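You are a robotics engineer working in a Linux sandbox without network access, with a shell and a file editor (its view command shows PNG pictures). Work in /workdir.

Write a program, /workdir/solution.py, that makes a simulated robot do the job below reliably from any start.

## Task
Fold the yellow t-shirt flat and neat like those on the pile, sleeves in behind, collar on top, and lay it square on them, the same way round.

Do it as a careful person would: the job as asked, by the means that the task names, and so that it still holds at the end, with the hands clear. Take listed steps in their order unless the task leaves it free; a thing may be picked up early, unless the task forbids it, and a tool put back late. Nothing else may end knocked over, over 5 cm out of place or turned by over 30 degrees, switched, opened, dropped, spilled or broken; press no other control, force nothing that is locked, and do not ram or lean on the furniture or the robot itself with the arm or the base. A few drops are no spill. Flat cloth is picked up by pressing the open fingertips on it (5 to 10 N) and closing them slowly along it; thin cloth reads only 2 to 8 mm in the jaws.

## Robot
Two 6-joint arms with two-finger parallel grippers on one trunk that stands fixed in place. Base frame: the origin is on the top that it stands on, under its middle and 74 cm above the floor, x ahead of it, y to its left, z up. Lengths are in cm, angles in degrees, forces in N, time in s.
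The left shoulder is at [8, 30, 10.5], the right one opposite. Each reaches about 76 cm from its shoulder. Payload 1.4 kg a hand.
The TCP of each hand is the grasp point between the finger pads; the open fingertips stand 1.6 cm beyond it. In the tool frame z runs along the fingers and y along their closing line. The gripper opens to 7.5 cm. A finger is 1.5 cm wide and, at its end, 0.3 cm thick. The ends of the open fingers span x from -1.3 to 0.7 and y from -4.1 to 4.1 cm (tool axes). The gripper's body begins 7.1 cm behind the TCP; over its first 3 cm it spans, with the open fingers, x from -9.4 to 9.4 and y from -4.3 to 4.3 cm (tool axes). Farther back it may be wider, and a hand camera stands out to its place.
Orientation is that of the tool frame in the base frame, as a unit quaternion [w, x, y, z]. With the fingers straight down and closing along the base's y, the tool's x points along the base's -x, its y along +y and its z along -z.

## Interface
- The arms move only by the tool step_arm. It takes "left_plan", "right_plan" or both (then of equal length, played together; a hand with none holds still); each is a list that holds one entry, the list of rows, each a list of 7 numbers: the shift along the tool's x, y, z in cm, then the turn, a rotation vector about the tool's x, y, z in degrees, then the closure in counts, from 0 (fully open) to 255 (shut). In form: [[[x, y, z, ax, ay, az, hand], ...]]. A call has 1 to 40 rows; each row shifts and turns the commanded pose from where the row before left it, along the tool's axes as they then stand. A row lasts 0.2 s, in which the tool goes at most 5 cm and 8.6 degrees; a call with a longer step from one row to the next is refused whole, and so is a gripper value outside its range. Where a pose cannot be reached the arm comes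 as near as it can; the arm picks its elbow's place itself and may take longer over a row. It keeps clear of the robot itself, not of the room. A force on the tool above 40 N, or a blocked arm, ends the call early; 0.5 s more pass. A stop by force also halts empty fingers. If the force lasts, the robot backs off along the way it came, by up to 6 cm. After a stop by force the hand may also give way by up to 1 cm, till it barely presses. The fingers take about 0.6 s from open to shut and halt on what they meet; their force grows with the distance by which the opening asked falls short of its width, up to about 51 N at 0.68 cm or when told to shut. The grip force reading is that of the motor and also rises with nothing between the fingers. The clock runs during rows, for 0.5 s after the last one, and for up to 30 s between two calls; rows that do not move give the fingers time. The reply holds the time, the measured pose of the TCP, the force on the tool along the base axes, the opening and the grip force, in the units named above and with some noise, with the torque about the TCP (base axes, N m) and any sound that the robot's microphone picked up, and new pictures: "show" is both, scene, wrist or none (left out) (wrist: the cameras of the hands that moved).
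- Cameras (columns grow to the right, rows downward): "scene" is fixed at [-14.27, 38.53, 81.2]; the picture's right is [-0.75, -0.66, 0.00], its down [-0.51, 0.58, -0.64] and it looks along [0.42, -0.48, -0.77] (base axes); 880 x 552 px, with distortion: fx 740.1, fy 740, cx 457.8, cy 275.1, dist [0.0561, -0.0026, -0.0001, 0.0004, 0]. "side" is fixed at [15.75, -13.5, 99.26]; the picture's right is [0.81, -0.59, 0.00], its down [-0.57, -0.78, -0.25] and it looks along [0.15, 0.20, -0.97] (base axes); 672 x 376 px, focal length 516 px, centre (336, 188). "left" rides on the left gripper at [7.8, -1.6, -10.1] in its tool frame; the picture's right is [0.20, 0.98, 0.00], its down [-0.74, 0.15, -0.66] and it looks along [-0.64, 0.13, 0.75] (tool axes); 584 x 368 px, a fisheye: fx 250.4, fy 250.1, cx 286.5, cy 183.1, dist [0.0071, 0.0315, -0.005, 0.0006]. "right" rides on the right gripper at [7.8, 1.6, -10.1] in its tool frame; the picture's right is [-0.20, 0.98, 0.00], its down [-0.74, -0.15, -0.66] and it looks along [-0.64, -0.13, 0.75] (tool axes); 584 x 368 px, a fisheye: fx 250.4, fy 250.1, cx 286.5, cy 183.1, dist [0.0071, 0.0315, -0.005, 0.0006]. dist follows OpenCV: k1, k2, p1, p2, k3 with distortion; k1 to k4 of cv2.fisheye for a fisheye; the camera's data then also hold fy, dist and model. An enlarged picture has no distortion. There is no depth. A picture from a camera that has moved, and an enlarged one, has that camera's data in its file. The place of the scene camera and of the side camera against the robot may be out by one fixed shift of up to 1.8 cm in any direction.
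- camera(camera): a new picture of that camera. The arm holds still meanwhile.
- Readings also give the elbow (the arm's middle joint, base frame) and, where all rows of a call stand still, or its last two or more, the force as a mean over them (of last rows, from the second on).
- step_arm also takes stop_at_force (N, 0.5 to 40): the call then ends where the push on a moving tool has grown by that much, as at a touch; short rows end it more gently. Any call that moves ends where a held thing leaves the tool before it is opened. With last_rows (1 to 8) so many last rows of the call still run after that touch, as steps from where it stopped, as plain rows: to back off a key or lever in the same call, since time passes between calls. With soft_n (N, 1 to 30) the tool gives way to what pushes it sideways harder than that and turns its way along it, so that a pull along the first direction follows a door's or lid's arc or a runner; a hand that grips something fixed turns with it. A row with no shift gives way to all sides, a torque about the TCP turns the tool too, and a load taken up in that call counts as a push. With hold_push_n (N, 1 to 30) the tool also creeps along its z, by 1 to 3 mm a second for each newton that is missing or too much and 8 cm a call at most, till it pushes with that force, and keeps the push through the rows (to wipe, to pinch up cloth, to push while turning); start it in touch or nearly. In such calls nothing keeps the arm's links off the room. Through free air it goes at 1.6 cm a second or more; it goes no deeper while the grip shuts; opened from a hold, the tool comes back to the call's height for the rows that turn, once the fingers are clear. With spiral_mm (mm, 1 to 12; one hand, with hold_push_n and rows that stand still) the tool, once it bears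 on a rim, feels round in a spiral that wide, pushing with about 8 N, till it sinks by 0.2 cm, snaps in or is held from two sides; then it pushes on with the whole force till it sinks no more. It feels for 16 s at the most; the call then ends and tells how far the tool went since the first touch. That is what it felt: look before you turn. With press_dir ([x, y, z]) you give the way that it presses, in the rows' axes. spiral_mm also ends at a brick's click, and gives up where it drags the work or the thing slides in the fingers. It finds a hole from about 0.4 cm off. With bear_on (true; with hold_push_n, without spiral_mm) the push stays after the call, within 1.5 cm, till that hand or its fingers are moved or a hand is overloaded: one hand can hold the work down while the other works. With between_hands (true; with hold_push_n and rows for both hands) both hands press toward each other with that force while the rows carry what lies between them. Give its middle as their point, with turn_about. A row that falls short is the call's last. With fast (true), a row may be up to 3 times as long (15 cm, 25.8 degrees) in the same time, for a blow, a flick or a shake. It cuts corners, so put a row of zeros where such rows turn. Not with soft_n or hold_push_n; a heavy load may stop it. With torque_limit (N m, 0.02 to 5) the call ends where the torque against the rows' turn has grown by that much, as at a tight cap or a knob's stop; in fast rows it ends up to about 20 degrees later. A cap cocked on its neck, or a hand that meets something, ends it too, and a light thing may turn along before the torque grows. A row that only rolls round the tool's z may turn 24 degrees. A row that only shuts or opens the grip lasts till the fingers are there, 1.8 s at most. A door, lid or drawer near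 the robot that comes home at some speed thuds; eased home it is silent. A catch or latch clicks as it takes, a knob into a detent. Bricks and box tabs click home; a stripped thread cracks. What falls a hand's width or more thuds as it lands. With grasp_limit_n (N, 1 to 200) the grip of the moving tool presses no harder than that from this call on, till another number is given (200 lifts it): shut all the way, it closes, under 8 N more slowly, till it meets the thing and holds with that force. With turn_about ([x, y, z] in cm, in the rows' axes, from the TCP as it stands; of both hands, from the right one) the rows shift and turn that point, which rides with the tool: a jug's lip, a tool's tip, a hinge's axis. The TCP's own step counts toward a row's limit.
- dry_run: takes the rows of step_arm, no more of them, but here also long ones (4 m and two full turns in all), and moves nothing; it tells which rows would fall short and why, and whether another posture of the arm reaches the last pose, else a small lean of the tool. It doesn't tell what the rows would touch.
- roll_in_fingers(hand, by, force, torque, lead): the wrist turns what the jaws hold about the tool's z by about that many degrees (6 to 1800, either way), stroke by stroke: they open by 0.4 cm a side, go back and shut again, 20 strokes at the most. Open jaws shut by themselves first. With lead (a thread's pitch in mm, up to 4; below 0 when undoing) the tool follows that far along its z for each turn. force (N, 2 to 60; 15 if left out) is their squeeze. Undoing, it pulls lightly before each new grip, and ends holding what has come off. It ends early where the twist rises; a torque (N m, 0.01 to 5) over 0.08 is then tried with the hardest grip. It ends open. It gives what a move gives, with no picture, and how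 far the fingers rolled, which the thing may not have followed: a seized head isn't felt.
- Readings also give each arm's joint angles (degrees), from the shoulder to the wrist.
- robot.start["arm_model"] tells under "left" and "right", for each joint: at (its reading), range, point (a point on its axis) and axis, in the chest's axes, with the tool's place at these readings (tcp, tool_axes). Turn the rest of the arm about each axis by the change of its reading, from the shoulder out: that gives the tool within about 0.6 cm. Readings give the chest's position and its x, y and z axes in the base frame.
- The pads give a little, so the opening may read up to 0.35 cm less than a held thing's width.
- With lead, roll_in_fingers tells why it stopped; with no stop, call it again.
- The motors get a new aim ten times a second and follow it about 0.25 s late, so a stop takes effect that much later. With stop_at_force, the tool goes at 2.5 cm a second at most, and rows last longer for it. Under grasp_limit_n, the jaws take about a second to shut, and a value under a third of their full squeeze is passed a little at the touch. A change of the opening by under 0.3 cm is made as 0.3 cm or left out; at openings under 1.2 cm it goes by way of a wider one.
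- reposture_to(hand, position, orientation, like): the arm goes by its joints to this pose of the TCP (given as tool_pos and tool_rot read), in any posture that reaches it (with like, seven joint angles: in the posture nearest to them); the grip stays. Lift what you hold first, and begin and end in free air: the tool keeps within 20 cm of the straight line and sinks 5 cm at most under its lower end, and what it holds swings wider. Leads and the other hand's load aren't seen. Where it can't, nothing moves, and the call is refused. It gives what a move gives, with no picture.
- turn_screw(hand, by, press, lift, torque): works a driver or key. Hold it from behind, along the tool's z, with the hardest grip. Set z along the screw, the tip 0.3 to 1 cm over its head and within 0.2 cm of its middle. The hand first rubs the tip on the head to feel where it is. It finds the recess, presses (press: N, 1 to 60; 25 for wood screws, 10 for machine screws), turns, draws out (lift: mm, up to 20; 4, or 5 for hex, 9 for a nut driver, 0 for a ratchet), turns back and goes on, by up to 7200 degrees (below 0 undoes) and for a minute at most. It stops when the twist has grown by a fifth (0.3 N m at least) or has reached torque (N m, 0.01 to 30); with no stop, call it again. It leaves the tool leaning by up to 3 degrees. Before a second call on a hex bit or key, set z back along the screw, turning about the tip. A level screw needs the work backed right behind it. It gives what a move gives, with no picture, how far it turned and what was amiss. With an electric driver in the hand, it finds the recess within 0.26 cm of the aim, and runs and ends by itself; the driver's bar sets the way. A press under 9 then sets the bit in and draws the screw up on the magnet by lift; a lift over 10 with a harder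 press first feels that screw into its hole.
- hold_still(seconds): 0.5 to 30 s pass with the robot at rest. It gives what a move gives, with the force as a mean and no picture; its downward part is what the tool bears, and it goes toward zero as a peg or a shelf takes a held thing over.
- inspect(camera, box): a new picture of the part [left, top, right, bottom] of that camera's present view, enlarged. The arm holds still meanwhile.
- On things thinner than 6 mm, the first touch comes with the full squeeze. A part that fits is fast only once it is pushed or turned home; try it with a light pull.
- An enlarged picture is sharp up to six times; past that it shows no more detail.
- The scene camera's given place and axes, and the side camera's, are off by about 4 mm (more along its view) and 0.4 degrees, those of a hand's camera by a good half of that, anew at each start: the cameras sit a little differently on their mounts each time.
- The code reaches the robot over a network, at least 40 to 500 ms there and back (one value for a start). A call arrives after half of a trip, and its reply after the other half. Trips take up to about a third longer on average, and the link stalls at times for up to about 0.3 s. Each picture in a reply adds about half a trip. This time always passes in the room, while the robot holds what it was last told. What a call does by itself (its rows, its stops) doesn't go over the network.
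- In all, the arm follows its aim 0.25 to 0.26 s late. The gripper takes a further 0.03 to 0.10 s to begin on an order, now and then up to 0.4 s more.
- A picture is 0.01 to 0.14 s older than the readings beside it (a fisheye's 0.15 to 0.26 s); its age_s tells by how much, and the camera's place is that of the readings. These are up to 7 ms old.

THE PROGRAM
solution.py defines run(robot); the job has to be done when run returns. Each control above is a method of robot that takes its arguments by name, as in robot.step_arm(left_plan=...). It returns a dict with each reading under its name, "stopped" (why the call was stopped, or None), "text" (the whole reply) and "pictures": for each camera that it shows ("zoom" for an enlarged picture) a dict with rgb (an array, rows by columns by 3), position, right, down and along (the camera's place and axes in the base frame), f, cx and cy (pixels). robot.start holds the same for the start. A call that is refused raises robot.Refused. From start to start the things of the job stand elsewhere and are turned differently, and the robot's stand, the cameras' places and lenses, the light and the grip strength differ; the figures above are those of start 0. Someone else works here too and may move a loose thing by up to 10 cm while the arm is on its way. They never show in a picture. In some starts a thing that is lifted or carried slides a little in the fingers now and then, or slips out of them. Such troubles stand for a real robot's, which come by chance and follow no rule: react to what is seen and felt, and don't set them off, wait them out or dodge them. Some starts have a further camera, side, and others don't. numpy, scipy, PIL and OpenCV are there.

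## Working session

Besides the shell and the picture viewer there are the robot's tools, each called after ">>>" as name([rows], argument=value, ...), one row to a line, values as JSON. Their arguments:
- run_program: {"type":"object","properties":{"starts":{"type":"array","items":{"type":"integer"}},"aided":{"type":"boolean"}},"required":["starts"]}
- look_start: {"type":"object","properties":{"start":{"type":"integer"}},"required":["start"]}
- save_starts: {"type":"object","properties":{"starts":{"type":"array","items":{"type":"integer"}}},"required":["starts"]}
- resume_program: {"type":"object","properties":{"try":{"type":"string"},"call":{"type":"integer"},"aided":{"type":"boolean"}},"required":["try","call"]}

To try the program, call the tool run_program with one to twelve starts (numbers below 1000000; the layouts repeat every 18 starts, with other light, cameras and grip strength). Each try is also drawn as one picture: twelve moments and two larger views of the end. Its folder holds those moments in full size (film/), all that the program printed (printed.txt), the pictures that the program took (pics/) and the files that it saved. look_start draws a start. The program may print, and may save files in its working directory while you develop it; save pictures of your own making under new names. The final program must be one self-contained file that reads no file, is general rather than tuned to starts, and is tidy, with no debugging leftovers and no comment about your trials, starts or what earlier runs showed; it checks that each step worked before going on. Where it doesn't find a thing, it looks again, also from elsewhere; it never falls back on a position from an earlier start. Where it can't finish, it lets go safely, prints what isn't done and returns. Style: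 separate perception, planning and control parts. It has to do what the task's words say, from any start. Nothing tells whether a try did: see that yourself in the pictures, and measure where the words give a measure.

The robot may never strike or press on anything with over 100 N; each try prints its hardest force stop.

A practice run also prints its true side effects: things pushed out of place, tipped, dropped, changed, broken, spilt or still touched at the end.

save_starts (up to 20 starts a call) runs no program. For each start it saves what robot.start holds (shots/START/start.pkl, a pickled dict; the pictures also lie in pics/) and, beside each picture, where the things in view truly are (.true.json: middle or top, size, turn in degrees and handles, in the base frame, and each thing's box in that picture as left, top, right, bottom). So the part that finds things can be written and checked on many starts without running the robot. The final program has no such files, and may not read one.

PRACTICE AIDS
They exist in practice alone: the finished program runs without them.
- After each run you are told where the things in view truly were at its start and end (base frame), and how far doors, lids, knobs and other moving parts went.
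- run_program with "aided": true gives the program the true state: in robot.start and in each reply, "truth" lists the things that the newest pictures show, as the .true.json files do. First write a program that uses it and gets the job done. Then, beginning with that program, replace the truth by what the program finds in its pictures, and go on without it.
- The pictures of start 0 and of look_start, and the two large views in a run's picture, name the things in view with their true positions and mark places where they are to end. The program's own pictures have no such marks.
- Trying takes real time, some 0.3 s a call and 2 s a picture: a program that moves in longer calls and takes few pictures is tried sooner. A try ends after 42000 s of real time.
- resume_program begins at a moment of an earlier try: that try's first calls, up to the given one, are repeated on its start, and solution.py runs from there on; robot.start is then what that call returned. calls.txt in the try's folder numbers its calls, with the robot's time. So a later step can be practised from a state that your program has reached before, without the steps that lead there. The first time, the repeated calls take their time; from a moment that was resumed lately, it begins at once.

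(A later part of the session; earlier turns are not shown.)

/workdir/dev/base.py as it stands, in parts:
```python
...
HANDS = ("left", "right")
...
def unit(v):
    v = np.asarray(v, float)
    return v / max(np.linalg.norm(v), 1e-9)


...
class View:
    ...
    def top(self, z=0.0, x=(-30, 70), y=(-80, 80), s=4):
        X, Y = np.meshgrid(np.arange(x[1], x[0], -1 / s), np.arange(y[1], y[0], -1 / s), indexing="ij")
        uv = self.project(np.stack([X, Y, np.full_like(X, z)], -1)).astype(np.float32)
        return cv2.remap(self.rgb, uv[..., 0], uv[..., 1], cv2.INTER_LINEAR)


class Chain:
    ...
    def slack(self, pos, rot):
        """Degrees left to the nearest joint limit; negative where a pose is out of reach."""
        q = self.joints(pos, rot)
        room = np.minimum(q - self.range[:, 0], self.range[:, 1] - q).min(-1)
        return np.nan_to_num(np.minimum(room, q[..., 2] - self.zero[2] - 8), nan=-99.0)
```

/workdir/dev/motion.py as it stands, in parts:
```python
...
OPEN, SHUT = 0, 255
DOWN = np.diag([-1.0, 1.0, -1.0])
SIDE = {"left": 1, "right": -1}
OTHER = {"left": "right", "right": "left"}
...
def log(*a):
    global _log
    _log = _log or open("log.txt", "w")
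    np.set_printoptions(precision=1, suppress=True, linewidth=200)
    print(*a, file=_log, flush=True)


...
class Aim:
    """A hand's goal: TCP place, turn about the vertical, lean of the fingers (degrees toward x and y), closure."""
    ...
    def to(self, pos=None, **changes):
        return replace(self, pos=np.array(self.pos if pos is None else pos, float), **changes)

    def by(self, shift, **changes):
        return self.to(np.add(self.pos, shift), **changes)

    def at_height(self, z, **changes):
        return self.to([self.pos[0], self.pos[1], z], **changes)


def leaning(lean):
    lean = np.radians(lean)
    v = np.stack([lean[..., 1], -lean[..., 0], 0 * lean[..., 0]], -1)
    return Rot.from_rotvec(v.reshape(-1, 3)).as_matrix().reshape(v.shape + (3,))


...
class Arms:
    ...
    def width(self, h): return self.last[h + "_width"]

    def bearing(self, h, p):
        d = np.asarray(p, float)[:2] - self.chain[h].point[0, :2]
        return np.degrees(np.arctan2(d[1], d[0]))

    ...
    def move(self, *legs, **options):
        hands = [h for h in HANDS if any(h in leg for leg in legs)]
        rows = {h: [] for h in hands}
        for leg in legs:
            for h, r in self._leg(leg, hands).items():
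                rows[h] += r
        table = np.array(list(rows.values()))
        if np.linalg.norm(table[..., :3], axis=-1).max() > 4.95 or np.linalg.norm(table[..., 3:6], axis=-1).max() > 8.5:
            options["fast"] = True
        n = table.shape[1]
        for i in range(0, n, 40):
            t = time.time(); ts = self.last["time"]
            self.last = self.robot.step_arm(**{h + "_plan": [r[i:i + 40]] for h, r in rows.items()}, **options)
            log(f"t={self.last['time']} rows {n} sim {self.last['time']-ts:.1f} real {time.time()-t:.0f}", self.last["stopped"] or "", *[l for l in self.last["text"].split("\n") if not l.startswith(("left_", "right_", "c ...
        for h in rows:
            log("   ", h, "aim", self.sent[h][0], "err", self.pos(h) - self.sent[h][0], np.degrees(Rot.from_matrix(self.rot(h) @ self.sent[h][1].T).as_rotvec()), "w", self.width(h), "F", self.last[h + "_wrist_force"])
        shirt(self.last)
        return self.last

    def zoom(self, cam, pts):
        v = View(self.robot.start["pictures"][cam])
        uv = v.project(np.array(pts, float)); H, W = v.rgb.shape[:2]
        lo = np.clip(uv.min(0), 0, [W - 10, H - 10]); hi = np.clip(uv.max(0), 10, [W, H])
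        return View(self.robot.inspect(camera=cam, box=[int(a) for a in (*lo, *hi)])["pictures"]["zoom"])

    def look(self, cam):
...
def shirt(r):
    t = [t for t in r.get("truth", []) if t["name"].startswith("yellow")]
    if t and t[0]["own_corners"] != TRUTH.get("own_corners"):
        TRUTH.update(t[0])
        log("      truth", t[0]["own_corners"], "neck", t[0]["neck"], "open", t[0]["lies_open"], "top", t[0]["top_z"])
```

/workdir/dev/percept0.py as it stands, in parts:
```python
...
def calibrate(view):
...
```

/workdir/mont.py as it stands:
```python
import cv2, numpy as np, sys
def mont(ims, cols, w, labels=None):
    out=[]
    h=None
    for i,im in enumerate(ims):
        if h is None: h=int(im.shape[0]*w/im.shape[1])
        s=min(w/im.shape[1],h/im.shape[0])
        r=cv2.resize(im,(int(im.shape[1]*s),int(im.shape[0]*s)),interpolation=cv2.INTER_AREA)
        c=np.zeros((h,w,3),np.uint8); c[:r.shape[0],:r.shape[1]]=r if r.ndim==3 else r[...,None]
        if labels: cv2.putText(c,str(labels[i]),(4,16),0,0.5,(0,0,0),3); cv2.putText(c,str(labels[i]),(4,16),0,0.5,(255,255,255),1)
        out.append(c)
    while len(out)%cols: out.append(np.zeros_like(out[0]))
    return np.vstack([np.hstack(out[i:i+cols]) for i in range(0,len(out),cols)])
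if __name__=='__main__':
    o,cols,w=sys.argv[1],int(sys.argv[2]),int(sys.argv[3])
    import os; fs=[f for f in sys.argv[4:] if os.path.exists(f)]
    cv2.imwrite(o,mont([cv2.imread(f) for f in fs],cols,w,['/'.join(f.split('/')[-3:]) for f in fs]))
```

View /workdir/tmp/a.png

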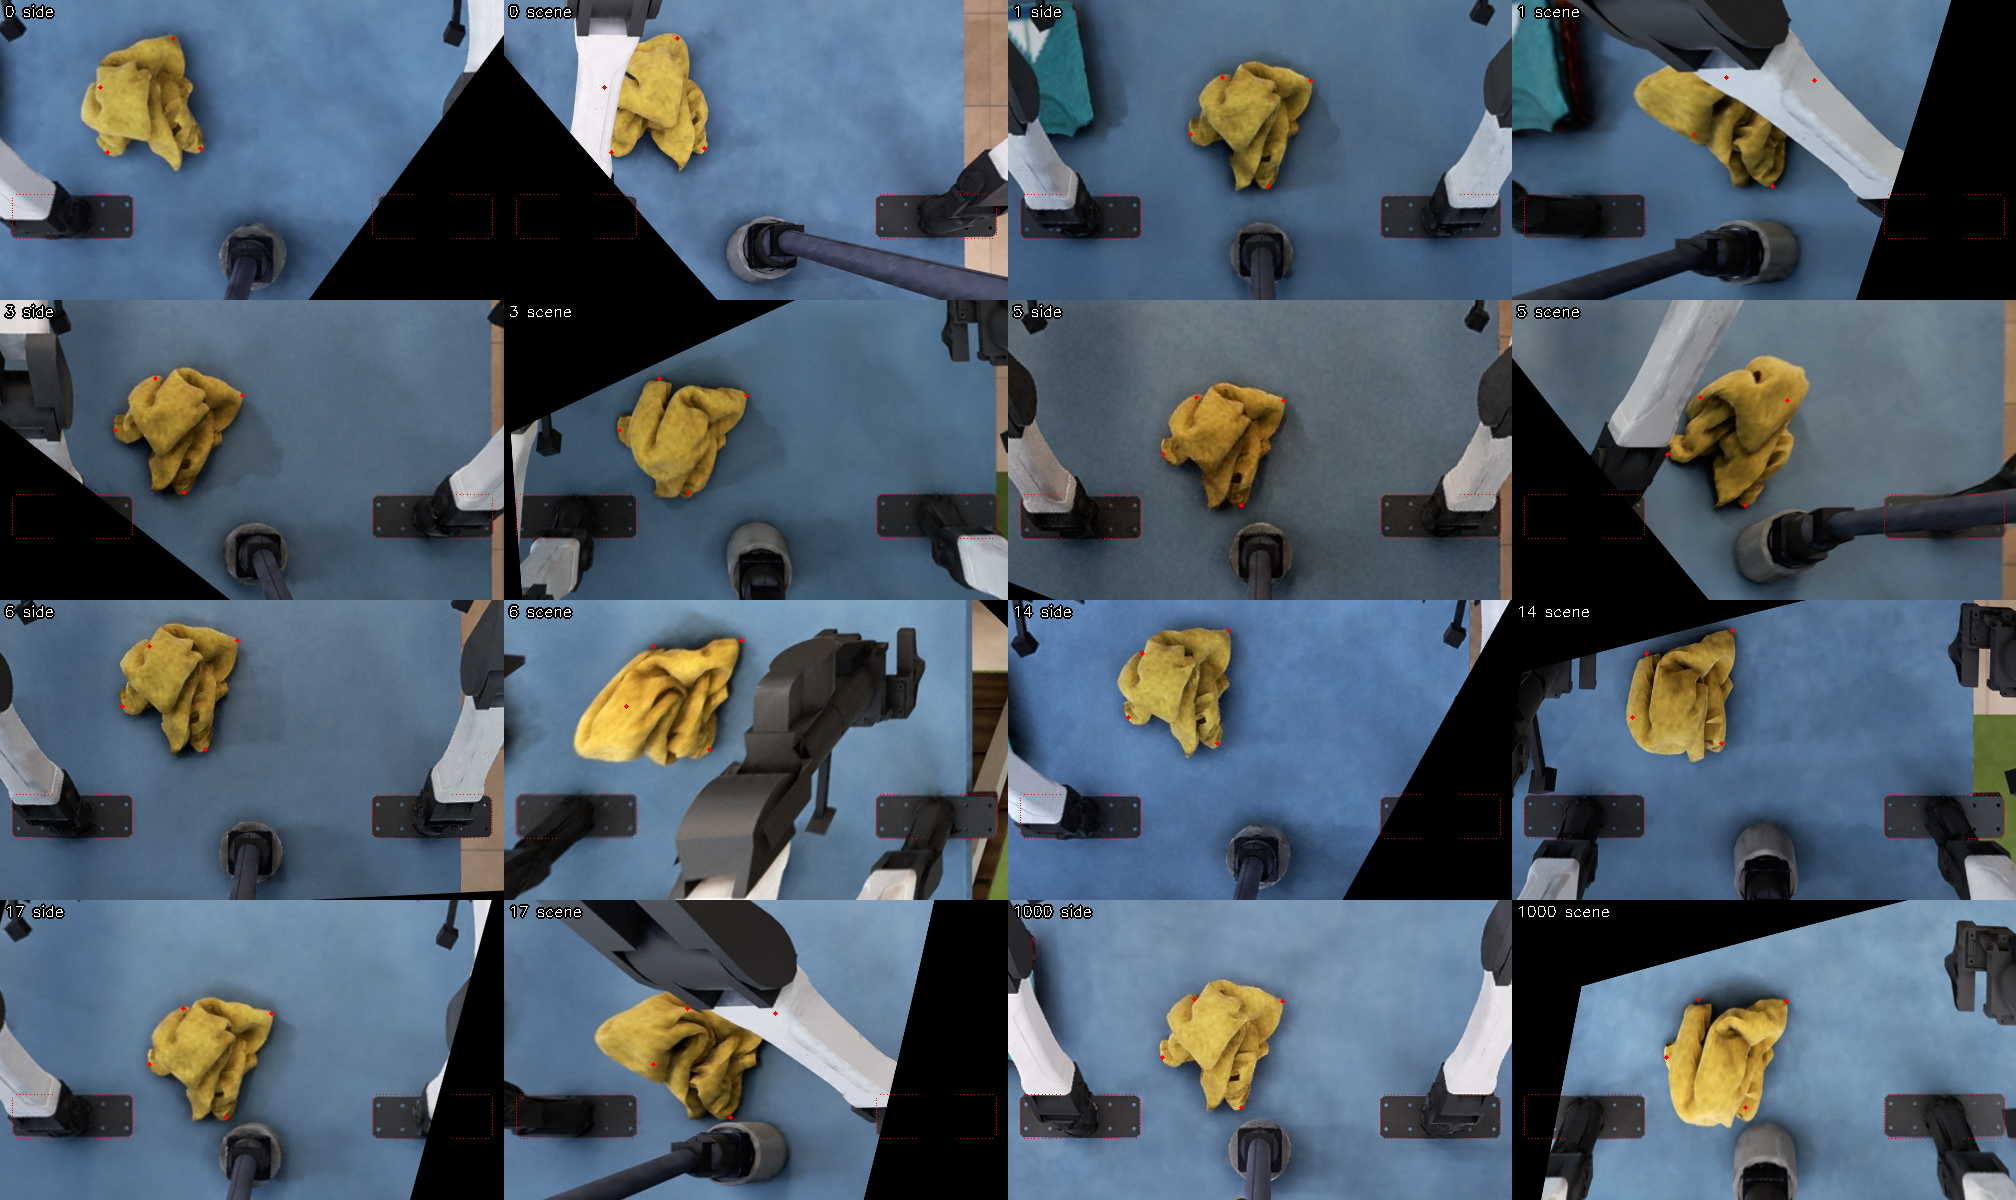

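```bash
cd /workdir; python3 - <<'E'
s=open('dev/motion.py').read()
s=s.replace('''            t = time.time(); ts = self.last["time"]
''','''            t = time.time(); ts = self.last["time"]; cpu = time.process_time() - getattr(self, "cpu", 0); self.cpu = time.process_time()
''').replace("real {time.time()-t:.0f}\"","real {time.time()-t:.0f} cpu {cpu:.1f}\"")
s=s.replace('''not in l])
        for h in rows:
''','''not in l])
            if self.last["stopped"] or "out of reach" in self.last["text"]:
                for h in hands:
                    self._settle(h, rows[h][-1][6])
                shirt(self.last)
                return False
        for h in rows:
''').replace('''        shirt(self.last)
        return self.last
''','''        shirt(self.last)
        return True

    def _settle(self, h, grip):
        pos, rot = self.sent[h] = self.pos(h), self.rot(h)
        lean = unit(rot[:2, 2]) * np.degrees(np.arccos(np.clip(-rot[2, 2], -1, 1)))
        flat = leaning(lean).T @ rot @ DOWN
        self.aim[h] = Aim(pos, np.degrees(np.arctan2(flat[1, 0], flat[0, 0])), lean, SHUT if self.width(h) < 2.5 else OPEN)
''')
open('dev/motion.py','w').write(s)
s=open('dev/base.py').read()
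s=s.replace("q[..., 2] - self.zero[2] - 8)","(q[..., 2] - self.zero[2] - 14) / 3)")
open('dev/base.py','w').write(s)
E
cat > dev/e4.py <<'E'
cv2.setNumThreads(1)
def yellow(rgb):
    hsv=cv2.cvtColor(rgb,cv2.COLOR_RGB2HSV)
    return (hsv[...,0]>=16)&(hsv[...,0]<=35)&(hsv[...,1]>135)&(hsv[...,2]>40)
def cloth_mask(v,z=.5):
    m=ndimage.binary_opening(yellow(v.top(z)),iterations=1); m[:60]=0
    lab,n=ndimage.label(m); 
    sz=np.bincount(lab.ravel()); sz[0]=0
    return ndimage.binary_fill_holes(sz[lab]>max(150,sz.max()/4))
def cloth_pts(v,z=.5):
    i,j=np.nonzero(cloth_mask(v,z))
    return np.c_[70-i/4,80-j/4]
def fit_yaw(A,h,p,yaw):
    b=A.bearing(h,p); return (yaw-b+90)%180-90+b
def pinch(A,h,p,yaw,z=0.3):
    a=Aim(np.r_[p[:2],10],fit_yaw(A,h,p,yaw))
    return [{h:a},{h:a.at_height(3),'speed':25},{h:a.at_height(z),'time':.4},{h:a.at_height(z,grip=SHUT),'time':.6},{'time':.2}]
def tip_at(P,p,d):
    c=P[np.linalg.norm(P-p,axis=1)<5].mean(0)
    return p+d*unit(c-p),np.degrees(np.arctan2(*(c-p)[::-1]))
def run(robot):
    A=Arms(robot); shirt(robot.start)
    seed=int(abs(robot.start['pictures']['side']['position'][0])*100); rng=np.random.default_rng(seed)
    v=View(robot.start['pictures']['side']); off=calibrate(v); v.pos+=off
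    def look():
        v=A.zoom('side',[[x,y,0] for x in(12,48) for y in(-30,30)]); v.pos+=off; return cloth_pts(v)
    P=cloth_pts(v); c=P.mean(0)
    H=P[cv2.convexHull(P.astype(np.float32),returnPoints=False)[:,0]]
    H=H[np.linalg.norm(H,axis=1)>17]
    sc=np.array([(np.linalg.norm(P-q,axis=1)<4).sum() for q in H]); p=H[np.argmin(sc*rng.uniform(.85,1.15,len(H)))]
    p,yaw=tip_at(P,p,1.5); h='left' if p[1]>0 else 'right'
    park={x:Aim([30,SIDE[x]*45,20],SIDE[x]*20) for x in HANDS}
    A.move({OTHER[h]:park[OTHER[h]]})
    k=0
    for tries in range(6):
        o=OTHER[h]; s=SIDE[h]; log('== pinch',h,p,yaw)
        A.move(*pinch(A,h,p,yaw),{h:Aim(np.r_[p,12],fit_yaw(A,h,p,yaw),grip=SHUT)})
        if A.width(h)<.05 or A.width(h)>3:
            A.move({h:park[h]}); P=look(); p,yaw=tip_at(P,P[np.argmin(np.linalg.norm(P-p,axis=1))],2); continue
        at=lambda x,y,z:Aim([x,y,z],A.bearing(h,[x,y]),grip=SHUT)
        A.move({h:at(30,-s*17,58)},{'time':.2},show='scene')
        A.move({h:at(30,s*20,22),'speed':35},{h:at(30,s*24,8),'speed':35})
        k+=1
        if k==3: break
        A.move({h:A.aim[h].to(grip=OPEN)},{h:A.aim[h].by([0,0,10],grip=OPEN)},{h:park[h]})
        P=look(); p,yaw=tip_at(P,P[np.argmax(np.linalg.norm(P-[30,s*35],axis=1))],1.5); h=o
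    P=look(); p,yaw=tip_at(P,P[np.argmax(np.linalg.norm(P-[30,s*35],axis=1))],1.5); h,o=o,h; log('== second',h,p,yaw)
    if not A.move(*pinch(A,h,p,yaw),{h:Aim(np.r_[p,8],fit_yaw(A,h,p,yaw),grip=SHUT)}): return
    w=np.linalg.norm(A.pos(h)-A.pos(o))/2
    both=lambda x,z,g=SHUT,**k:{**{q:Aim([x,SIDE[q]*w,z],-SIDE[q]*45,grip=g) for q in HANDS},**k}
    A.move(both(38,40))
    for i in range(8):
        w+=1.5
        if not A.move(both(38,40)): break
        if A.last['right_wrist_force'][1]-A.last['left_wrist_force'][1]>12 or w>31: break
    A.look('scene'); A.look('left')
    A.move(both(44,32),both(18,8,speed=25),both(17,4),both(17,4,OPEN),both(17,14,OPEN),park)
    look(); A.look('scene')
E
cat dev/base.py dev/motion.py dev/percept0.py dev/e4.py > solution.py; python3 fake.py 3; grep -c . tmp/log.txt; grep UNRE tmp/log.txt; tail -3 tmp/log.txt
```

```text
60
t=47.8 rows 18 sim 4.2 real 0 cpu 0.0 
    left aim [30. 45. 20.] err [-0.  0.  0.] [ 0.  0. -0.] w 7.5 F [-0.1, 0.0, -0.9]
    right aim [ 30. -45.  20.] err [-0.  0.  0.] [-0.  0. -0.] w 7.5 F [0.3, -0.1, -0.4]
```

>>> run_program(starts=[2,3,5,6,8,14,15,21,1000,77777,20,5003], aided=true)

```text
start 2: the program ran to its end; ended at 68 s after 28 calls; force stops 0; side effects: child tee is still touched; picture: runs/006_start2/film.png
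truly, at the start (base frame, cm): yellow t-shirt middle [18.4, 9.7, 3.6], its own corners (two of the hem, then the upper outer ends) [[18.7, 10.7, 2.4], [17.9, 11.1, 0.1], [18.0, 4.9, 0.1], [13.1, 18.4, 0.1]], the middle of its top edge [11.4, 8.7, 0.5], 18% lying open; folded teal t-shirt middle [22.6, 55.8, 3.1], turned 79.0 degrees; folded red t-shirt middle [22.9, 57.0, 1.0], turned 76.0 degrees
truly, at the end (base frame, cm): yellow t-shirt middle [20.7, -3.3, 5.1], its own corners (two of the hem, then the upper outer ends) [[19.2, 24.3, 6.3], [27.0, 7.5, 0.1], [21.3, -21.4, 2.7], [27.5, -4.8, 0.1]], the middle of its top edge [20.1, -22.6, 8.5], 27% lying open; folded teal t-shirt middle [22.6, 55.8, 3.1], turned 79.0 degrees; folded red t-shirt middle [22.9, 57.0, 1.0], turned 76.0 degrees

start 3: the program ran to its end; ended at 67 s after 28 calls; force stops 0; side effects: child tee is still touched; picture: runs/006_start3/film.png
truly, at the start (base frame, cm): yellow t-shirt middle [21.1, 12.8, 3.6], its own corners (two of the hem, then the upper outer ends) [[21.9, 13.4, 2.4], [21.5, 14.2, 0.1], [18.1, 9.0, 0.1], [21.6, 23.0, 0.1]], the middle of its top edge [14.7, 15.9, 0.5], 18% lying open; folded teal t-shirt middle [25.7, 53.1, 3.1], turned 115.0 degrees; folded red t-shirt middle [25.5, 54.1, 1.0], turned 113.0 degrees
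truly, at the end (base frame, cm): yellow t-shirt middle [20.3, -1.9, 3.4], its own corners (two of the hem, then the upper outer ends) [[19.1, -18.3, 0.2], [28.0, 4.3, 0.2], [16.5, 16.3, 4.8], [23.8, -19.9, 1.7]], the middle of its top edge [24.7, 5.5, 1.2], 26% lying open; folded teal t-shirt middle [25.7, 53.1, 3.1], turned 115.0 degrees; folded red t-shirt middle [25.5, 54.1, 1.0], turned 113.0 degrees

start 5: the program ran to its end; ended at 79 s after 36 calls; force stops 0; side effects: child tee is still touched; picture: runs/006_start5/film.png
truly, at the start (base frame, cm): yellow t-shirt middle [18.6, 6.3, 3.6], its own corners (two of the hem, then the upper outer ends) [[19.3, 7.0, 2.4], [18.8, 7.7, 0.1], [16.2, 2.1, 0.1], [17.6, 16.4, 0.1]], the middle of its top edge [11.9, 8.4, 0.5], 18% lying open; folded teal t-shirt middle [18.0, 56.5, 3.1], turned 82.0 degrees; folded red t-shirt middle [18.3, 57.9, 1.0], turned 79.0 degrees
truly, at the end (base frame, cm): yellow t-shirt middle [19.7, -4.8, 3.9], its own corners (two of the hem, then the upper outer ends) [[31.6, 0.7, 1.0], [18.6, 23.7, 6.0], [32.9, 0.3, 0.1], [18.3, -22.4, 7.1]], the middle of its top edge [14.9, -11.4, 2.6], 27% lying open; folded teal t-shirt middle [18.0, 56.5, 3.1], turned 82.0 degrees; folded red t-shirt middle [18.3, 57.9, 1.0], turned 79.0 degrees

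start 6: the program ran to its end; ended at 77 s after 30 calls; force stops 0; side effects: child tee is still touched; picture: runs/006_start6/film.png
truly, at the start (base frame, cm): yellow t-shirt middle [27.6, 12.0, 3.6], its own corners (two of the hem, then the upper outer ends) [[28.2, 12.8, 2.4], [27.6, 13.4, 0.1], [25.6, 7.6, 0.1], [25.6, 22.0, 0.1]], the middle of its top edge [20.6, 13.4, 0.5], 18% lying open; folded teal t-shirt middle [22.9, 51.5, 3.1], turned 111.0 degrees; folded red t-shirt middle [22.7, 52.2, 1.0], turned 109.0 degrees
truly, at the end (base frame, cm): yellow t-shirt middle [22.4, -1.2, 3.8], its own corners (two of the hem, then the upper outer ends) [[17.4, 26.9, 7.1], [28.1, 6.7, 0.2], [18.4, -24.5, 2.0], [36.4, 7.2, 0.3]], the middle of its top edge [26.0, -16.7, 0.2], 35% lying open; folded teal t-shirt middle [22.9, 51.5, 3.1], turned 111.0 degrees; folded red t-shirt middle [22.7, 52.2, 1.0], turned 109.0 degrees

start 8: the program ran to its end; ended at 78 s after 33 calls; force stops 0; side effects: child tee is still touched; picture: runs/006_start8/film.png
truly, at the start (base frame, cm): yellow t-shirt middle [21.7, 1.7, 3.6], its own corners (two of the hem, then the upper outer ends) [[22.6, 2.3, 2.4], [22.3, 3.1, 0.1], [18.5, -1.9, 0.1], [22.9, 11.9, 0.1]], the middle of its top edge [15.6, 5.2, 0.5], 18% lying open; folded teal t-shirt middle [29.6, 50.5, 3.1], turned 111.0 degrees; folded red t-shirt middle [29.4, 51.2, 1.0], turned 108.0 degrees
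truly, at the end (base frame, cm): yellow t-shirt middle [21.7, 2.9, 4.5], its own corners (two of the hem, then the upper outer ends) [[20.5, 24.2, 6.7], [29.4, 2.0, 0.5], [18.4, -24.8, 7.3], [20.1, 24.6, 6.2]], the middle of its top edge [18.1, -0.2, 1.1], 28% lying open; folded teal t-shirt middle [29.6, 50.5, 3.1], turned 111.0 degrees; folded red t-shirt middle [29.4, 51.2, 1.0], turned 108.0 degrees; sun cap middle [-8.0, 59.0, 4.7], turned 160.0 degrees

start 14: the program ran to its end; ended at 68 s after 32 calls; force stops 1, the hardest at 40 N; side effects: child tee on the floor; picture: runs/006_start14/film.png
truly, at the start (base frame, cm): yellow t-shirt middle [27.5, 13.2, 3.6], its own corners (two of the hem, then the upper outer ends) [[28.0, 14.1, 2.4], [27.3, 14.7, 0.1], [26.5, 8.5, 0.1], [23.6, 22.6, 0.1]], the middle of its top edge [20.5, 13.3, 0.5], 18% lying open; folded teal t-shirt middle [21.2, 49.9, 3.1], turned 103.0 degrees; folded red t-shirt middle [21.0, 50.1, 1.0], turned 101.0 degrees
truly, at the end (base frame, cm): yellow t-shirt middle [39.8, -38.7, -72.4], its own corners (two of the hem, then the upper outer ends) [[38.7, -36.1, -73.8], [25.5, -31.0, -73.4], [36.6, -42.4, -69.8], [54.1, -25.7, -73.0]], the middle of its top edge [50.6, -43.9, -73.8], 37% lying open; folded teal t-shirt middle [22.3, 51.3, 3.1], turned 105.0 degrees; folded red t-shirt middle [21.2, 50.3, 1.0], turned 101.0 degrees

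start 15: the program ran to its end; ended at 75 s after 33 calls; force stops 0; side effects: child tee is still touched; picture: runs/006_start15/film.png
truly, at the start (base frame, cm): yellow t-shirt middle [19.7, 7.1, 3.6], its own corners (two of the hem, then the upper outer ends) [[20.3, 8.0, 2.4], [19.6, 8.6, 0.1], [18.2, 2.5, 0.1], [16.6, 16.8, 0.1]], the middle of its top edge [12.7, 7.8, 0.5], 18% lying open; folded teal t-shirt middle [24.2, 48.2, 3.1], turned 99.0 degrees; folded red t-shirt middle [24.0, 48.4, 1.0], turned 97.0 degrees
truly, at the end (base frame, cm): yellow t-shirt middle [25.9, 0.1, 3.3], its own corners (two of the hem, then the upper outer ends) [[16.6, 25.1, 6.5], [29.1, 7.3, 1.5], [19.1, -24.5, 6.7], [44.4, 9.8, 0.1]], the middle of its top edge [34.5, -14.1, 0.2], 50% lying open; folded teal t-shirt middle [24.2, 48.2, 3.1], turned 99.0 degrees; folded red t-shirt middle [24.0, 48.4, 1.0], turned 97.0 degrees

start 21: the program ran to its end; ended at 76 s after 22 calls; force stops 0; side effects: child tee is still touched; picture: runs/006_start21/film.png
truly, at the start (base frame, cm): yellow t-shirt middle [21.1, 12.8, 3.6], its own corners (two of the hem, then the upper outer ends) [[21.9, 13.4, 2.4], [21.5, 14.2, 0.1], [18.1, 9.0, 0.1], [21.6, 23.0, 0.1]], the middle of its top edge [14.7, 15.9, 0.5], 18% lying open; folded teal t-shirt middle [25.7, 53.1, 3.1], turned 115.0 degrees; folded red t-shirt middle [25.5, 54.1, 1.0], turned 113.0 degrees
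truly, at the end (base frame, cm): yellow t-shirt middle [27.9, -25.2, 3.6], its own corners (two of the hem, then the upper outer ends) [[27.5, -25.2, 7.6], [20.9, -20.3, 0.5], [31.2, -20.6, 2.9], [29.8, -27.5, 0.1]], the middle of its top edge [22.8, -21.5, 0.2], 15% lying open

start 1000: the program ran to its end; ended at 69 s after 33 calls; force stops 0; side effects: child tee is still touched; picture: runs/006_start1000/film.png
truly, at the start (base frame, cm): yellow t-shirt middle [18.2, 6.5, 3.6], its own corners (two of the hem, then the upper outer ends) [[18.9, 7.2, 2.4], [18.4, 7.9, 0.1], [15.9, 2.2, 0.1], [17.1, 16.6, 0.1]], the middle of its top edge [11.4, 8.5, 0.5], 18% lying open; folded teal t-shirt middle [24.9, 44.8, 3.1], turned 93.0 degrees; folded red t-shirt middle [24.8, 45.5, 1.0], turned 90.0 degrees
truly, at the end (base frame, cm): yellow t-shirt middle [20.7, 3.7, 3.4], its own corners (two of the hem, then the upper outer ends) [[33.6, -5.8, 0.2], [18.7, -25.1, 7.4], [26.8, -0.9, 0.1], [18.9, 24.7, 1.7]], the middle of its top edge [17.7, 20.2, 3.0], 29% lying open; folded teal t-shirt middle [24.9, 44.8, 3.1], turned 93.0 degrees; folded red t-shirt middle [24.8, 45.5, 1.0], turned 90.0 degrees; sun cap middle [-13.0, 54.0, 4.7], turned 160.0 degrees

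start 77777: the program ran to its end; ended at 72 s after 30 calls; force stops 0; side effects: child tee is still touched; picture: runs/006_start77777/film.png
truly, at the start (base frame, cm): yellow t-shirt middle [16.6, 7.1, 3.6], its own corners (two of the hem, then the upper outer ends) [[17.3, 7.8, 2.4], [16.8, 8.6, 0.1], [14.1, 3.0, 0.1], [15.8, 17.3, 0.1]], the middle of its top edge [9.9, 9.4, 0.5], 18% lying open; folded teal t-shirt middle [24.7, 54.4, 3.1], turned 112.0 degrees; folded red t-shirt middle [24.5, 55.1, 1.0], turned 109.0 degrees
truly, at the end (base frame, cm): yellow t-shirt middle [22.2, 0.2, 4.6], its own corners (two of the hem, then the upper outer ends) [[20.8, 16.1, 1.4], [29.7, 11.0, 1.2], [20.7, -17.6, 2.8], [28.8, 5.1, 0.1]], the middle of its top edge [19.2, -15.6, 0.4], 25% lying open; folded teal t-shirt middle [24.7, 54.4, 3.1], turned 112.0 degrees; folded red t-shirt middle [24.5, 55.1, 1.0], turned 109.0 degrees

start 20: the program ran to its end; ended at 66 s after 30 calls; force stops 0; side effects: child tee is still touched; picture: runs/006_start20/film.png
truly, at the start (base frame, cm): yellow t-shirt middle [18.4, 9.7, 3.6], its own corners (two of the hem, then the upper outer ends) [[18.7, 10.7, 2.4], [17.9, 11.1, 0.1], [18.0, 4.9, 0.1], [13.1, 18.4, 0.1]], the middle of its top edge [11.4, 8.7, 0.5], 18% lying open; folded teal t-shirt middle [22.6, 55.8, 3.1], turned 79.0 degrees; folded red t-shirt middle [22.9, 57.0, 1.0], turned 76.0 degrees
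truly, at the end (base frame, cm): yellow t-shirt middle [20.6, -4.0, 3.0], its own corners (two of the hem, then the upper outer ends) [[28.9, 7.4, 0.5], [19.5, 25.5, 5.8], [31.0, -0.2, 0.5], [21.5, -23.0, 0.2]], the middle of its top edge [17.6, -21.5, 2.0], 32% lying open; folded teal t-shirt middle [22.6, 55.8, 3.1], turned 79.0 degrees; folded red t-shirt middle [22.9, 57.0, 1.0], turned 76.0 degrees

start 5003: the program ran to its end; ended at 90 s after 36 calls; force stops 0; side effects: child tee is still touched; picture: runs/006_start5003/film.png
truly, at the start (base frame, cm): yellow t-shirt middle [16.6, 7.1, 3.6], its own corners (two of the hem, then the upper outer ends) [[17.3, 7.8, 2.4], [16.8, 8.6, 0.1], [14.1, 3.0, 0.1], [15.8, 17.3, 0.1]], the middle of its top edge [9.9, 9.4, 0.5], 18% lying open; folded teal t-shirt middle [24.7, 54.4, 3.1], turned 112.0 degrees; folded red t-shirt middle [24.5, 55.1, 1.0], turned 109.0 degrees
truly, at the end (base frame, cm): yellow t-shirt middle [22.9, -6.7, 4.5], its own corners (two of the hem, then the upper outer ends) [[18.1, 22.9, 5.9], [37.0, 1.8, 0.9], [22.7, -24.4, 3.8], [28.1, -9.2, 0.1]], the middle of its top edge [21.9, -20.7, 4.4], 32% lying open; folded teal t-shirt middle [24.7, 54.4, 3.1], turned 112.0 degrees; folded red t-shirt middle [24.5, 55.1, 1.0], turned 109.0 degrees
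```

```bash
cd /workdir; cat > zooms.py <<'E'
import sys,glob,cv2,numpy as np
from mont import mont
pat=sys.argv[1]; n=int(sys.argv[2]); cols=int(sys.argv[3]); w=int(sys.argv[4]); kind=sys.argv[5] if len(sys.argv)>5 else 'zoom'
ims=[];L=[]
for d in sorted(glob.glob(f'runs/{pat}')):
    fs=sorted(glob.glob(d+f'/pics/*_{kind}.png'))[-n:]
    for k in range(n):
        ims.append(cv2.imread(fs[k]) if k<len(fs) else np.zeros((376,672,3),np.uint8)); L.append(d.split('start')[1]+' '+(fs[k].split('/')[-1][:3] if k<len(fs) else ''))
cv2.imwrite('tmp/a.jpg',mont(ims,cols,w,L))
E
python3 zooms.py '006*' 4 8 250; cut -c1-170 runs/006_start15/log.txt
```

```text
      truth [[20.3, 8.0, 2.4], [19.6, 8.6, 0.1], [18.2, 2.5, 0.1], [16.6, 16.8, 0.1]] neck [12.7, 7.8, 0.5] open 0.18 top 10.9
t=1.4 rows 3 sim 1.4 real 1 cpu 0.5 
    right aim [ 30. -45.  20.] err [ 0.3 -0.1 -0. ] [ 0.2 -0.6 -1.4] w 7.5 F [1.1, 0.0, 0.7]
== pinch left [21.8 13.3] -88.14927028066009
t=5.0 rows 15 sim 3.6 real 66 cpu 0.0 stopped in row 10 (left hand): the held thing left the tool; the commanded pose is now the measured one stopped in row 10 (left hand
      truth [[20.5, 8.1, 1.8], [19.8, 8.2, 0.1], [18.2, 2.4, 0.1], [17.7, 17.0, 0.5]] neck [12.9, 7.3, 0.2] open 0.18 top 8.1
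t=7.0 rows 7 sim 2.0 real 36 cpu 0.0 
    left aim [30. 45. 20.] err [ 0.1  0.1 -0.2] [ 0.8 -0.9 -1.9] w 7.47 F [-1.9, -0.5, -2.3]
      truth [[21.1, 8.9, 1.7], [19.8, 8.3, 0.1], [18.2, 2.3, 0.1], [18.1, 18.1, 0.1]] neck [12.7, 7.4, 0.2] open 0.2 top 8.0
== pinch left [20.5 11.7] -128.82480644308296
t=12.3 rows 19 sim 5.3 real 95 cpu 0.1 
    left aim [20.5 11.7 12. ] err [ 0.8 -1.  -0.7] [-2.3 -2.1 -0.2] w 1.59 F [-0.1, -0.1, -0.5]
      truth [[19.8, 8.4, 9.2], [17.5, 7.8, 7.4], [18.4, 1.5, 0.1], [19.6, 15.5, 5.6]] neck [11.2, 4.2, 2.1] open 0.16 top 14.3
t=14.7 rows 9 sim 2.4 real 67 cpu 0.0 
    left aim [ 30. -17.  58.] err [ 0.  -0.5 -1.9] [ 4.5 -0.   0.2] w 1.44 F [-1.5, 2.3, -3.7]
      truth [[28.8, -19.6, 59.6], [26.7, -21.0, 59.8], [30.4, -31.8, 34.9], [25.8, -22.9, 53.0]] neck [19.7, -21.8, 52.5] open 0.13 top 63.3
t=17.5 rows 11 sim 2.8 real 73 cpu 0.1 
    left aim [30. 24.  8.] err [-0.7  0.1  0.6] [ 0.8  1.4 -0.9] w 1.38 F [-0.8, -1.1, 1.2]
      truth [[30.9, 23.6, 5.6], [31.7, 21.1, 4.3], [33.4, 17.6, 0.1], [24.2, 21.3, 1.8]] neck [36.6, 14.2, 3.0] open 0.14 top 11.4
t=19.7 rows 6 sim 2.2 real 31 cpu 0.0 
    left aim [30. 45. 20.] err [ 0.2  0.1 -0.4] [ 0.6 -0.4  1.2] w 7.5 F [-2.5, -1.6, -1.7]
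      truth [[30.9, 24.0, 4.4], [31.6, 20.6, 4.1], [33.4, 17.6, 0.1], [24.5, 21.3, 0.1]] neck [36.7, 14.1, 2.9] open 0.15 top 10.5
== pinch right [39.3 14.9] 143.8029834463553
t=29.3 rows 18 sim 9.6 real 95 cpu 0.1 
    right aim [39.3 14.9 12. ] err [ 0.5 -0.4  0.1] [-0.2 -0.9  0. ] w 0.42 F [-0.3, -1.0, -1.3]
      truth [[30.4, 21.5, 4.8], [31.2, 18.0, 4.2], [40.6, 14.2, 4.5], [24.6, 20.5, 0.1]] neck [36.1, 12.2, 9.5] open 0.15 top 12.3
t=31.7 rows 9 sim 2.4 real 32 cpu 0.0 
    right aim [30. 17. 58.] err [ 1.1  0.9 -2.4] [-2.8  2.2  0.3] w 0.42 F [1.3, 1.5, 0.7]
      truth [[29.8, 26.5, 6.9], [36.4, 17.6, 17.4], [36.2, 22.1, 49.2], [31.7, 17.8, 17.2]] neck [35.6, 16.9, 42.6] open 0.11 top 56.3
t=34.5 rows 11 sim 2.8 real 38 cpu 0.0 
    right aim [ 30. -24.   8.] err [-0.3 -0.1  0.4] [ 0.2  1.3 -0.6] w 0.39 F [0.4, 0.3, 1.2]
      truth [[30.5, 12.3, 0.2], [35.0, -7.4, 0.2], [29.1, -27.2, 1.3], [32.2, -7.3, 0.1]] neck [25.0, -29.0, 0.2] open 0.32 top 9.3
t=36.9 rows 6 sim 2.4 real 21 cpu 0.0 
    right aim [ 30. -45.  20.] err [0.5 0.1 0.1] [-0.1 -1.2 -1.4] w 7.47 F [-2.3, 1.1, -1.6]
      truth [[30.5, 12.3, 0.2], [35.0, -7.4, 0.2], [28.9, -27.4, 0.4], [32.2, -7.3, 0.1]] neck [25.0, -29.0, 0.2] open 0.33 top 8.1
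== pinch left [30.5 10.5] -101.45262033268178
t=46.6 rows 17 sim 9.7 real 77 cpu 0.1 
    left aim [30.5 10.5 12. ] err [ 0.9 -0.9 -0.4] [-2.2 -2.9 -0.1] w 0.51 F [0.2, -0.7, 0.2]
      truth [[31.2, 11.1, 10.6], [34.4, -4.1, 0.2], [28.9, -27.1, 0.4], [32.8, -7.1, 0.1]] neck [24.9, -28.6, 0.2] open 0.28 top 13.8
t=49.2 rows 9 sim 2.6 real 32 cpu 0.0 
    left aim [ 30. -17.  58.] err [ 0.3  0.2 -1.1] [2.9 0.2 0.9] w 0.48 F [-0.9, 1.9, -2.5]
      truth [[29.1, -18.4, 56.4], [29.9, -14.6, 48.4], [30.6, -22.1, 23.2], [21.4, -19.8, 33.3]] neck [30.5, -20.9, 24.6] open 0.09 top 62.9
t=52.1 rows 11 sim 2.9 real 36 cpu 0.0 
    left aim [30. 24.  8.] err [-0.3  0.1  0.4] [ 0.5  0.3 -0.3] w 0.48 F [0.4, -2.0, 1.0]
      truth [[27.6, 24.2, 7.2], [36.2, 26.6, 0.2], [35.4, -2.7, 0.3], [25.7, 9.8, 0.1]] neck [35.2, 1.3, 0.4] open 0.28 top 10.1
== second right [34.3 -1.8] 108.66321765307546
t=62.0 rows 17 sim 9.9 real 127 cpu 0.1 
    right aim [34.3 -1.8  8. ] err [ 1.2  1.  -0.8] [ 2.5 -1.1 -0.7] w 0.54 F [0.8, 1.9, 0.2]
      truth [[28.0, 24.1, 7.0], [36.2, 26.6, 0.2], [35.4, -0.9, 6.4], [25.7, 9.7, 0.1]] neck [36.6, 3.3, 3.7] open 0.25 top 10.1
t=64.1 rows 5 sim 2.1 real 26 cpu 0.1 
    left aim [38.  12.7 40. ] err [-0.4  0.3 -0.2] [-0.5  1.7  0.6] w 0.48 F [0.8, 0.8, -1.4]
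    right aim [ 38.  -12.7  40. ] err [-0.3 -0.5 -0.3] [-1.   0.3  1.2] w 0.39 F [-3.0, -1.4, -5.5]
      truth [[36.7, 13.1, 38.6], [42.3, 11.7, 26.8], [37.9, -12.8, 39.1], [37.0, 9.8, 11.4]] neck [39.0, -11.1, 21.7] open 0.17 top 44.6
t=65.3 rows 1 sim 1.2 real 14 cpu 0.0 
    left aim [38.  14.2 40. ] err [-0.3 -0.3 -0.4] [-0.6  1.8  0. ] w 0.48 F [0.4, -0.2, 0.4]
    right aim [ 38.  -14.2  40. ] err [ 0.2  0.1 -0.8] [-0.2  1.5  0.7] w 0.39 F [1.2, 1.4, 2.9]
      truth [[36.7, 13.9, 38.4], [42.1, 11.8, 26.6], [38.4, -13.6, 38.5], [37.2, 10.6, 11.2]] neck [38.9, -11.7, 21.0] open 0.18 top 44.4
t=66.3 rows 2 sim 1.0 real 11 cpu 0.0 
    left aim [38.  15.7 40. ] err [ 0.1 -0.7 -0.4] [-1.4  0.7  0.1] w 0.48 F [-0.9, -0.4, -2.1]
    right aim [ 38.  -15.7  40. ] err [0.2 0.1 0.1] [ 1.  -0.8  0.6] w 0.39 F [-2.3, -0.9, -4.7]
      truth [[37.1, 15.1, 38.5], [43.3, 11.2, 26.7], [38.5, -15.2, 39.5], [37.7, 9.9, 11.2]] neck [38.9, -12.5, 21.9] open 0.19 top 44.5
t=67.1 rows 1 sim 0.8 real 8 cpu 0.0 
    left aim [38.  17.2 40. ] err [ 0.1 -0.9 -0.2] [-1.7  0.4 -0.2] w 0.48 F [1.9, -1.3, 2.3]
    right aim [ 38.  -17.2  40. ] err [0.5 0.4 0.2] [ 1.2 -0.4  0.6] w 0.39 F [1.6, 1.9, 3.0]
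      truth [[37.2, 16.5, 38.8], [43.8, 11.4, 27.2], [38.8, -16.5, 39.6], [38.0, 10.4, 11.5]] neck [39.0, -12.7, 21.8] open 0.2 top 44.8
t=68.0 rows 2 sim 0.9 real 9 cpu 0.0 
    left aim [38.  18.7 40. ] err [-0.3 -0.6  0.2] [-2.  -0.4 -0.1] w 0.48 F [-2.2, 0.6, -3.8]
    right aim [ 38.  -18.7  40. ] err [0.2 0.3 0.3] [ 1.5 -0.8  0.6] w 0.39 F [-1.3, 1.1, -2.5]
      truth [[36.8, 18.3, 39.1], [43.6, 11.1, 28.0], [38.4, -18.0, 39.7], [38.6, 10.9, 12.0]] neck [38.5, -12.5, 22.0] open 0.2 top 45.1
t=68.8 rows 1 sim 0.8 real 7 cpu 0.0 
    left aim [38.  20.2 40. ] err [ 0.1 -0.7 -0.4] [-1.5  1.  -0.4] w 0.45 F [1.7, -1.9, 3.6]
    right aim [ 38.  -20.2  40. ] err [0.6 0.4 0.1] [ 1.4 -0.2  0.6] w 0.39 F [1.4, 1.6, 3.1]
      truth [[37.2, 19.8, 38.5], [43.9, 10.0, 27.9], [38.9, -19.5, 39.5], [37.9, 10.6, 11.6]] neck [38.6, -13.0, 21.9] open 0.2 top 44.3
t=69.6 rows 1 sim 0.8 real 8 cpu 0.0 
    left aim [38.  21.7 40. ] err [ 0.  -0.9 -0.6] [-1.3  1.3 -0.4] w 0.45 F [0.6, -1.7, 1.9]
    right aim [ 38.  -21.7  40. ] err [ 0.6  0.6 -0.3] [1.2 0.7 0.7] w 0.39 F [2.3, 1.6, 3.9]
      truth [[37.2, 21.3, 38.3], [43.5, 9.5, 28.3], [38.9, -20.8, 39.0], [37.0, 10.8, 11.8]] neck [38.5, -13.0, 21.6] open 0.19 top 44.0
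t=70.4 rows 1 sim 0.8 real 7 cpu 0.0 
    left aim [38.  23.2 40. ] err [ 0.1 -0.7 -0.5] [-1.5  1.1 -0.4] w 0.48 F [1.4, -2.2, 3.7]
    right aim [ 38.  -23.2  40. ] err [ 0.2  0.5 -0.7] [1.2 1.4 1. ] w 0.39 F [1.4, 1.4, 3.9]
      truth [[37.3, 23.1, 38.5], [42.9, 8.9, 29.3], [38.5, -22.4, 38.7], [37.4, 11.3, 12.5]] neck [38.1, -12.7, 21.7] open 0.17 top 44.2
t=71.3 rows 1 sim 0.9 real 9 cpu 0.0 
    left aim [38.  24.7 40. ] err [ 0.  -1.  -0.7] [-1.7  1.6 -1. ] w 0.48 F [1.5, -2.9, 3.5]
    right aim [ 38.  -24.7  40. ] err [ 0.4  0.9 -0.7] [1.5 1.5 1.6] w 0.39 F [1.7, 3.0, 4.3]
      truth [[37.2, 24.4, 38.3], [42.1, 8.4, 29.9], [38.7, -23.5, 38.7], [37.3, 11.0, 13.0]] neck [38.4, -12.9, 22.0] open 0.16 top 43.9
      truth [[37.2, 24.4, 38.3], [42.2, 8.4, 29.8], [38.6, -23.5, 38.7], [37.2, 11.0, 13.0]] neck [38.3, -13.0, 22.0] open 0.16 top 43.9
      truth [[37.2, 24.4, 38.3], [42.3, 8.4, 29.8], [38.6, -23.5, 38.7], [37.1, 11.0, 13.0]] neck [38.3, -13.0, 22.0] open 0.16 top 43.9
t=74.4 rows 18 sim 3.1 real 33 cpu 0.1  left hand out of reach, approached as far as the arm can: row 11 (row 11: the arm would meet the robot's body; short by 3.5 cm and
      truth [[16.6, 25.1, 6.5], [29.1, 7.3, 1.5], [19.1, -24.5, 6.7], [44.4, 9.8, 0.1]] neck [34.5, -14.1, 0.2] open 0.5 top 9.1
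```

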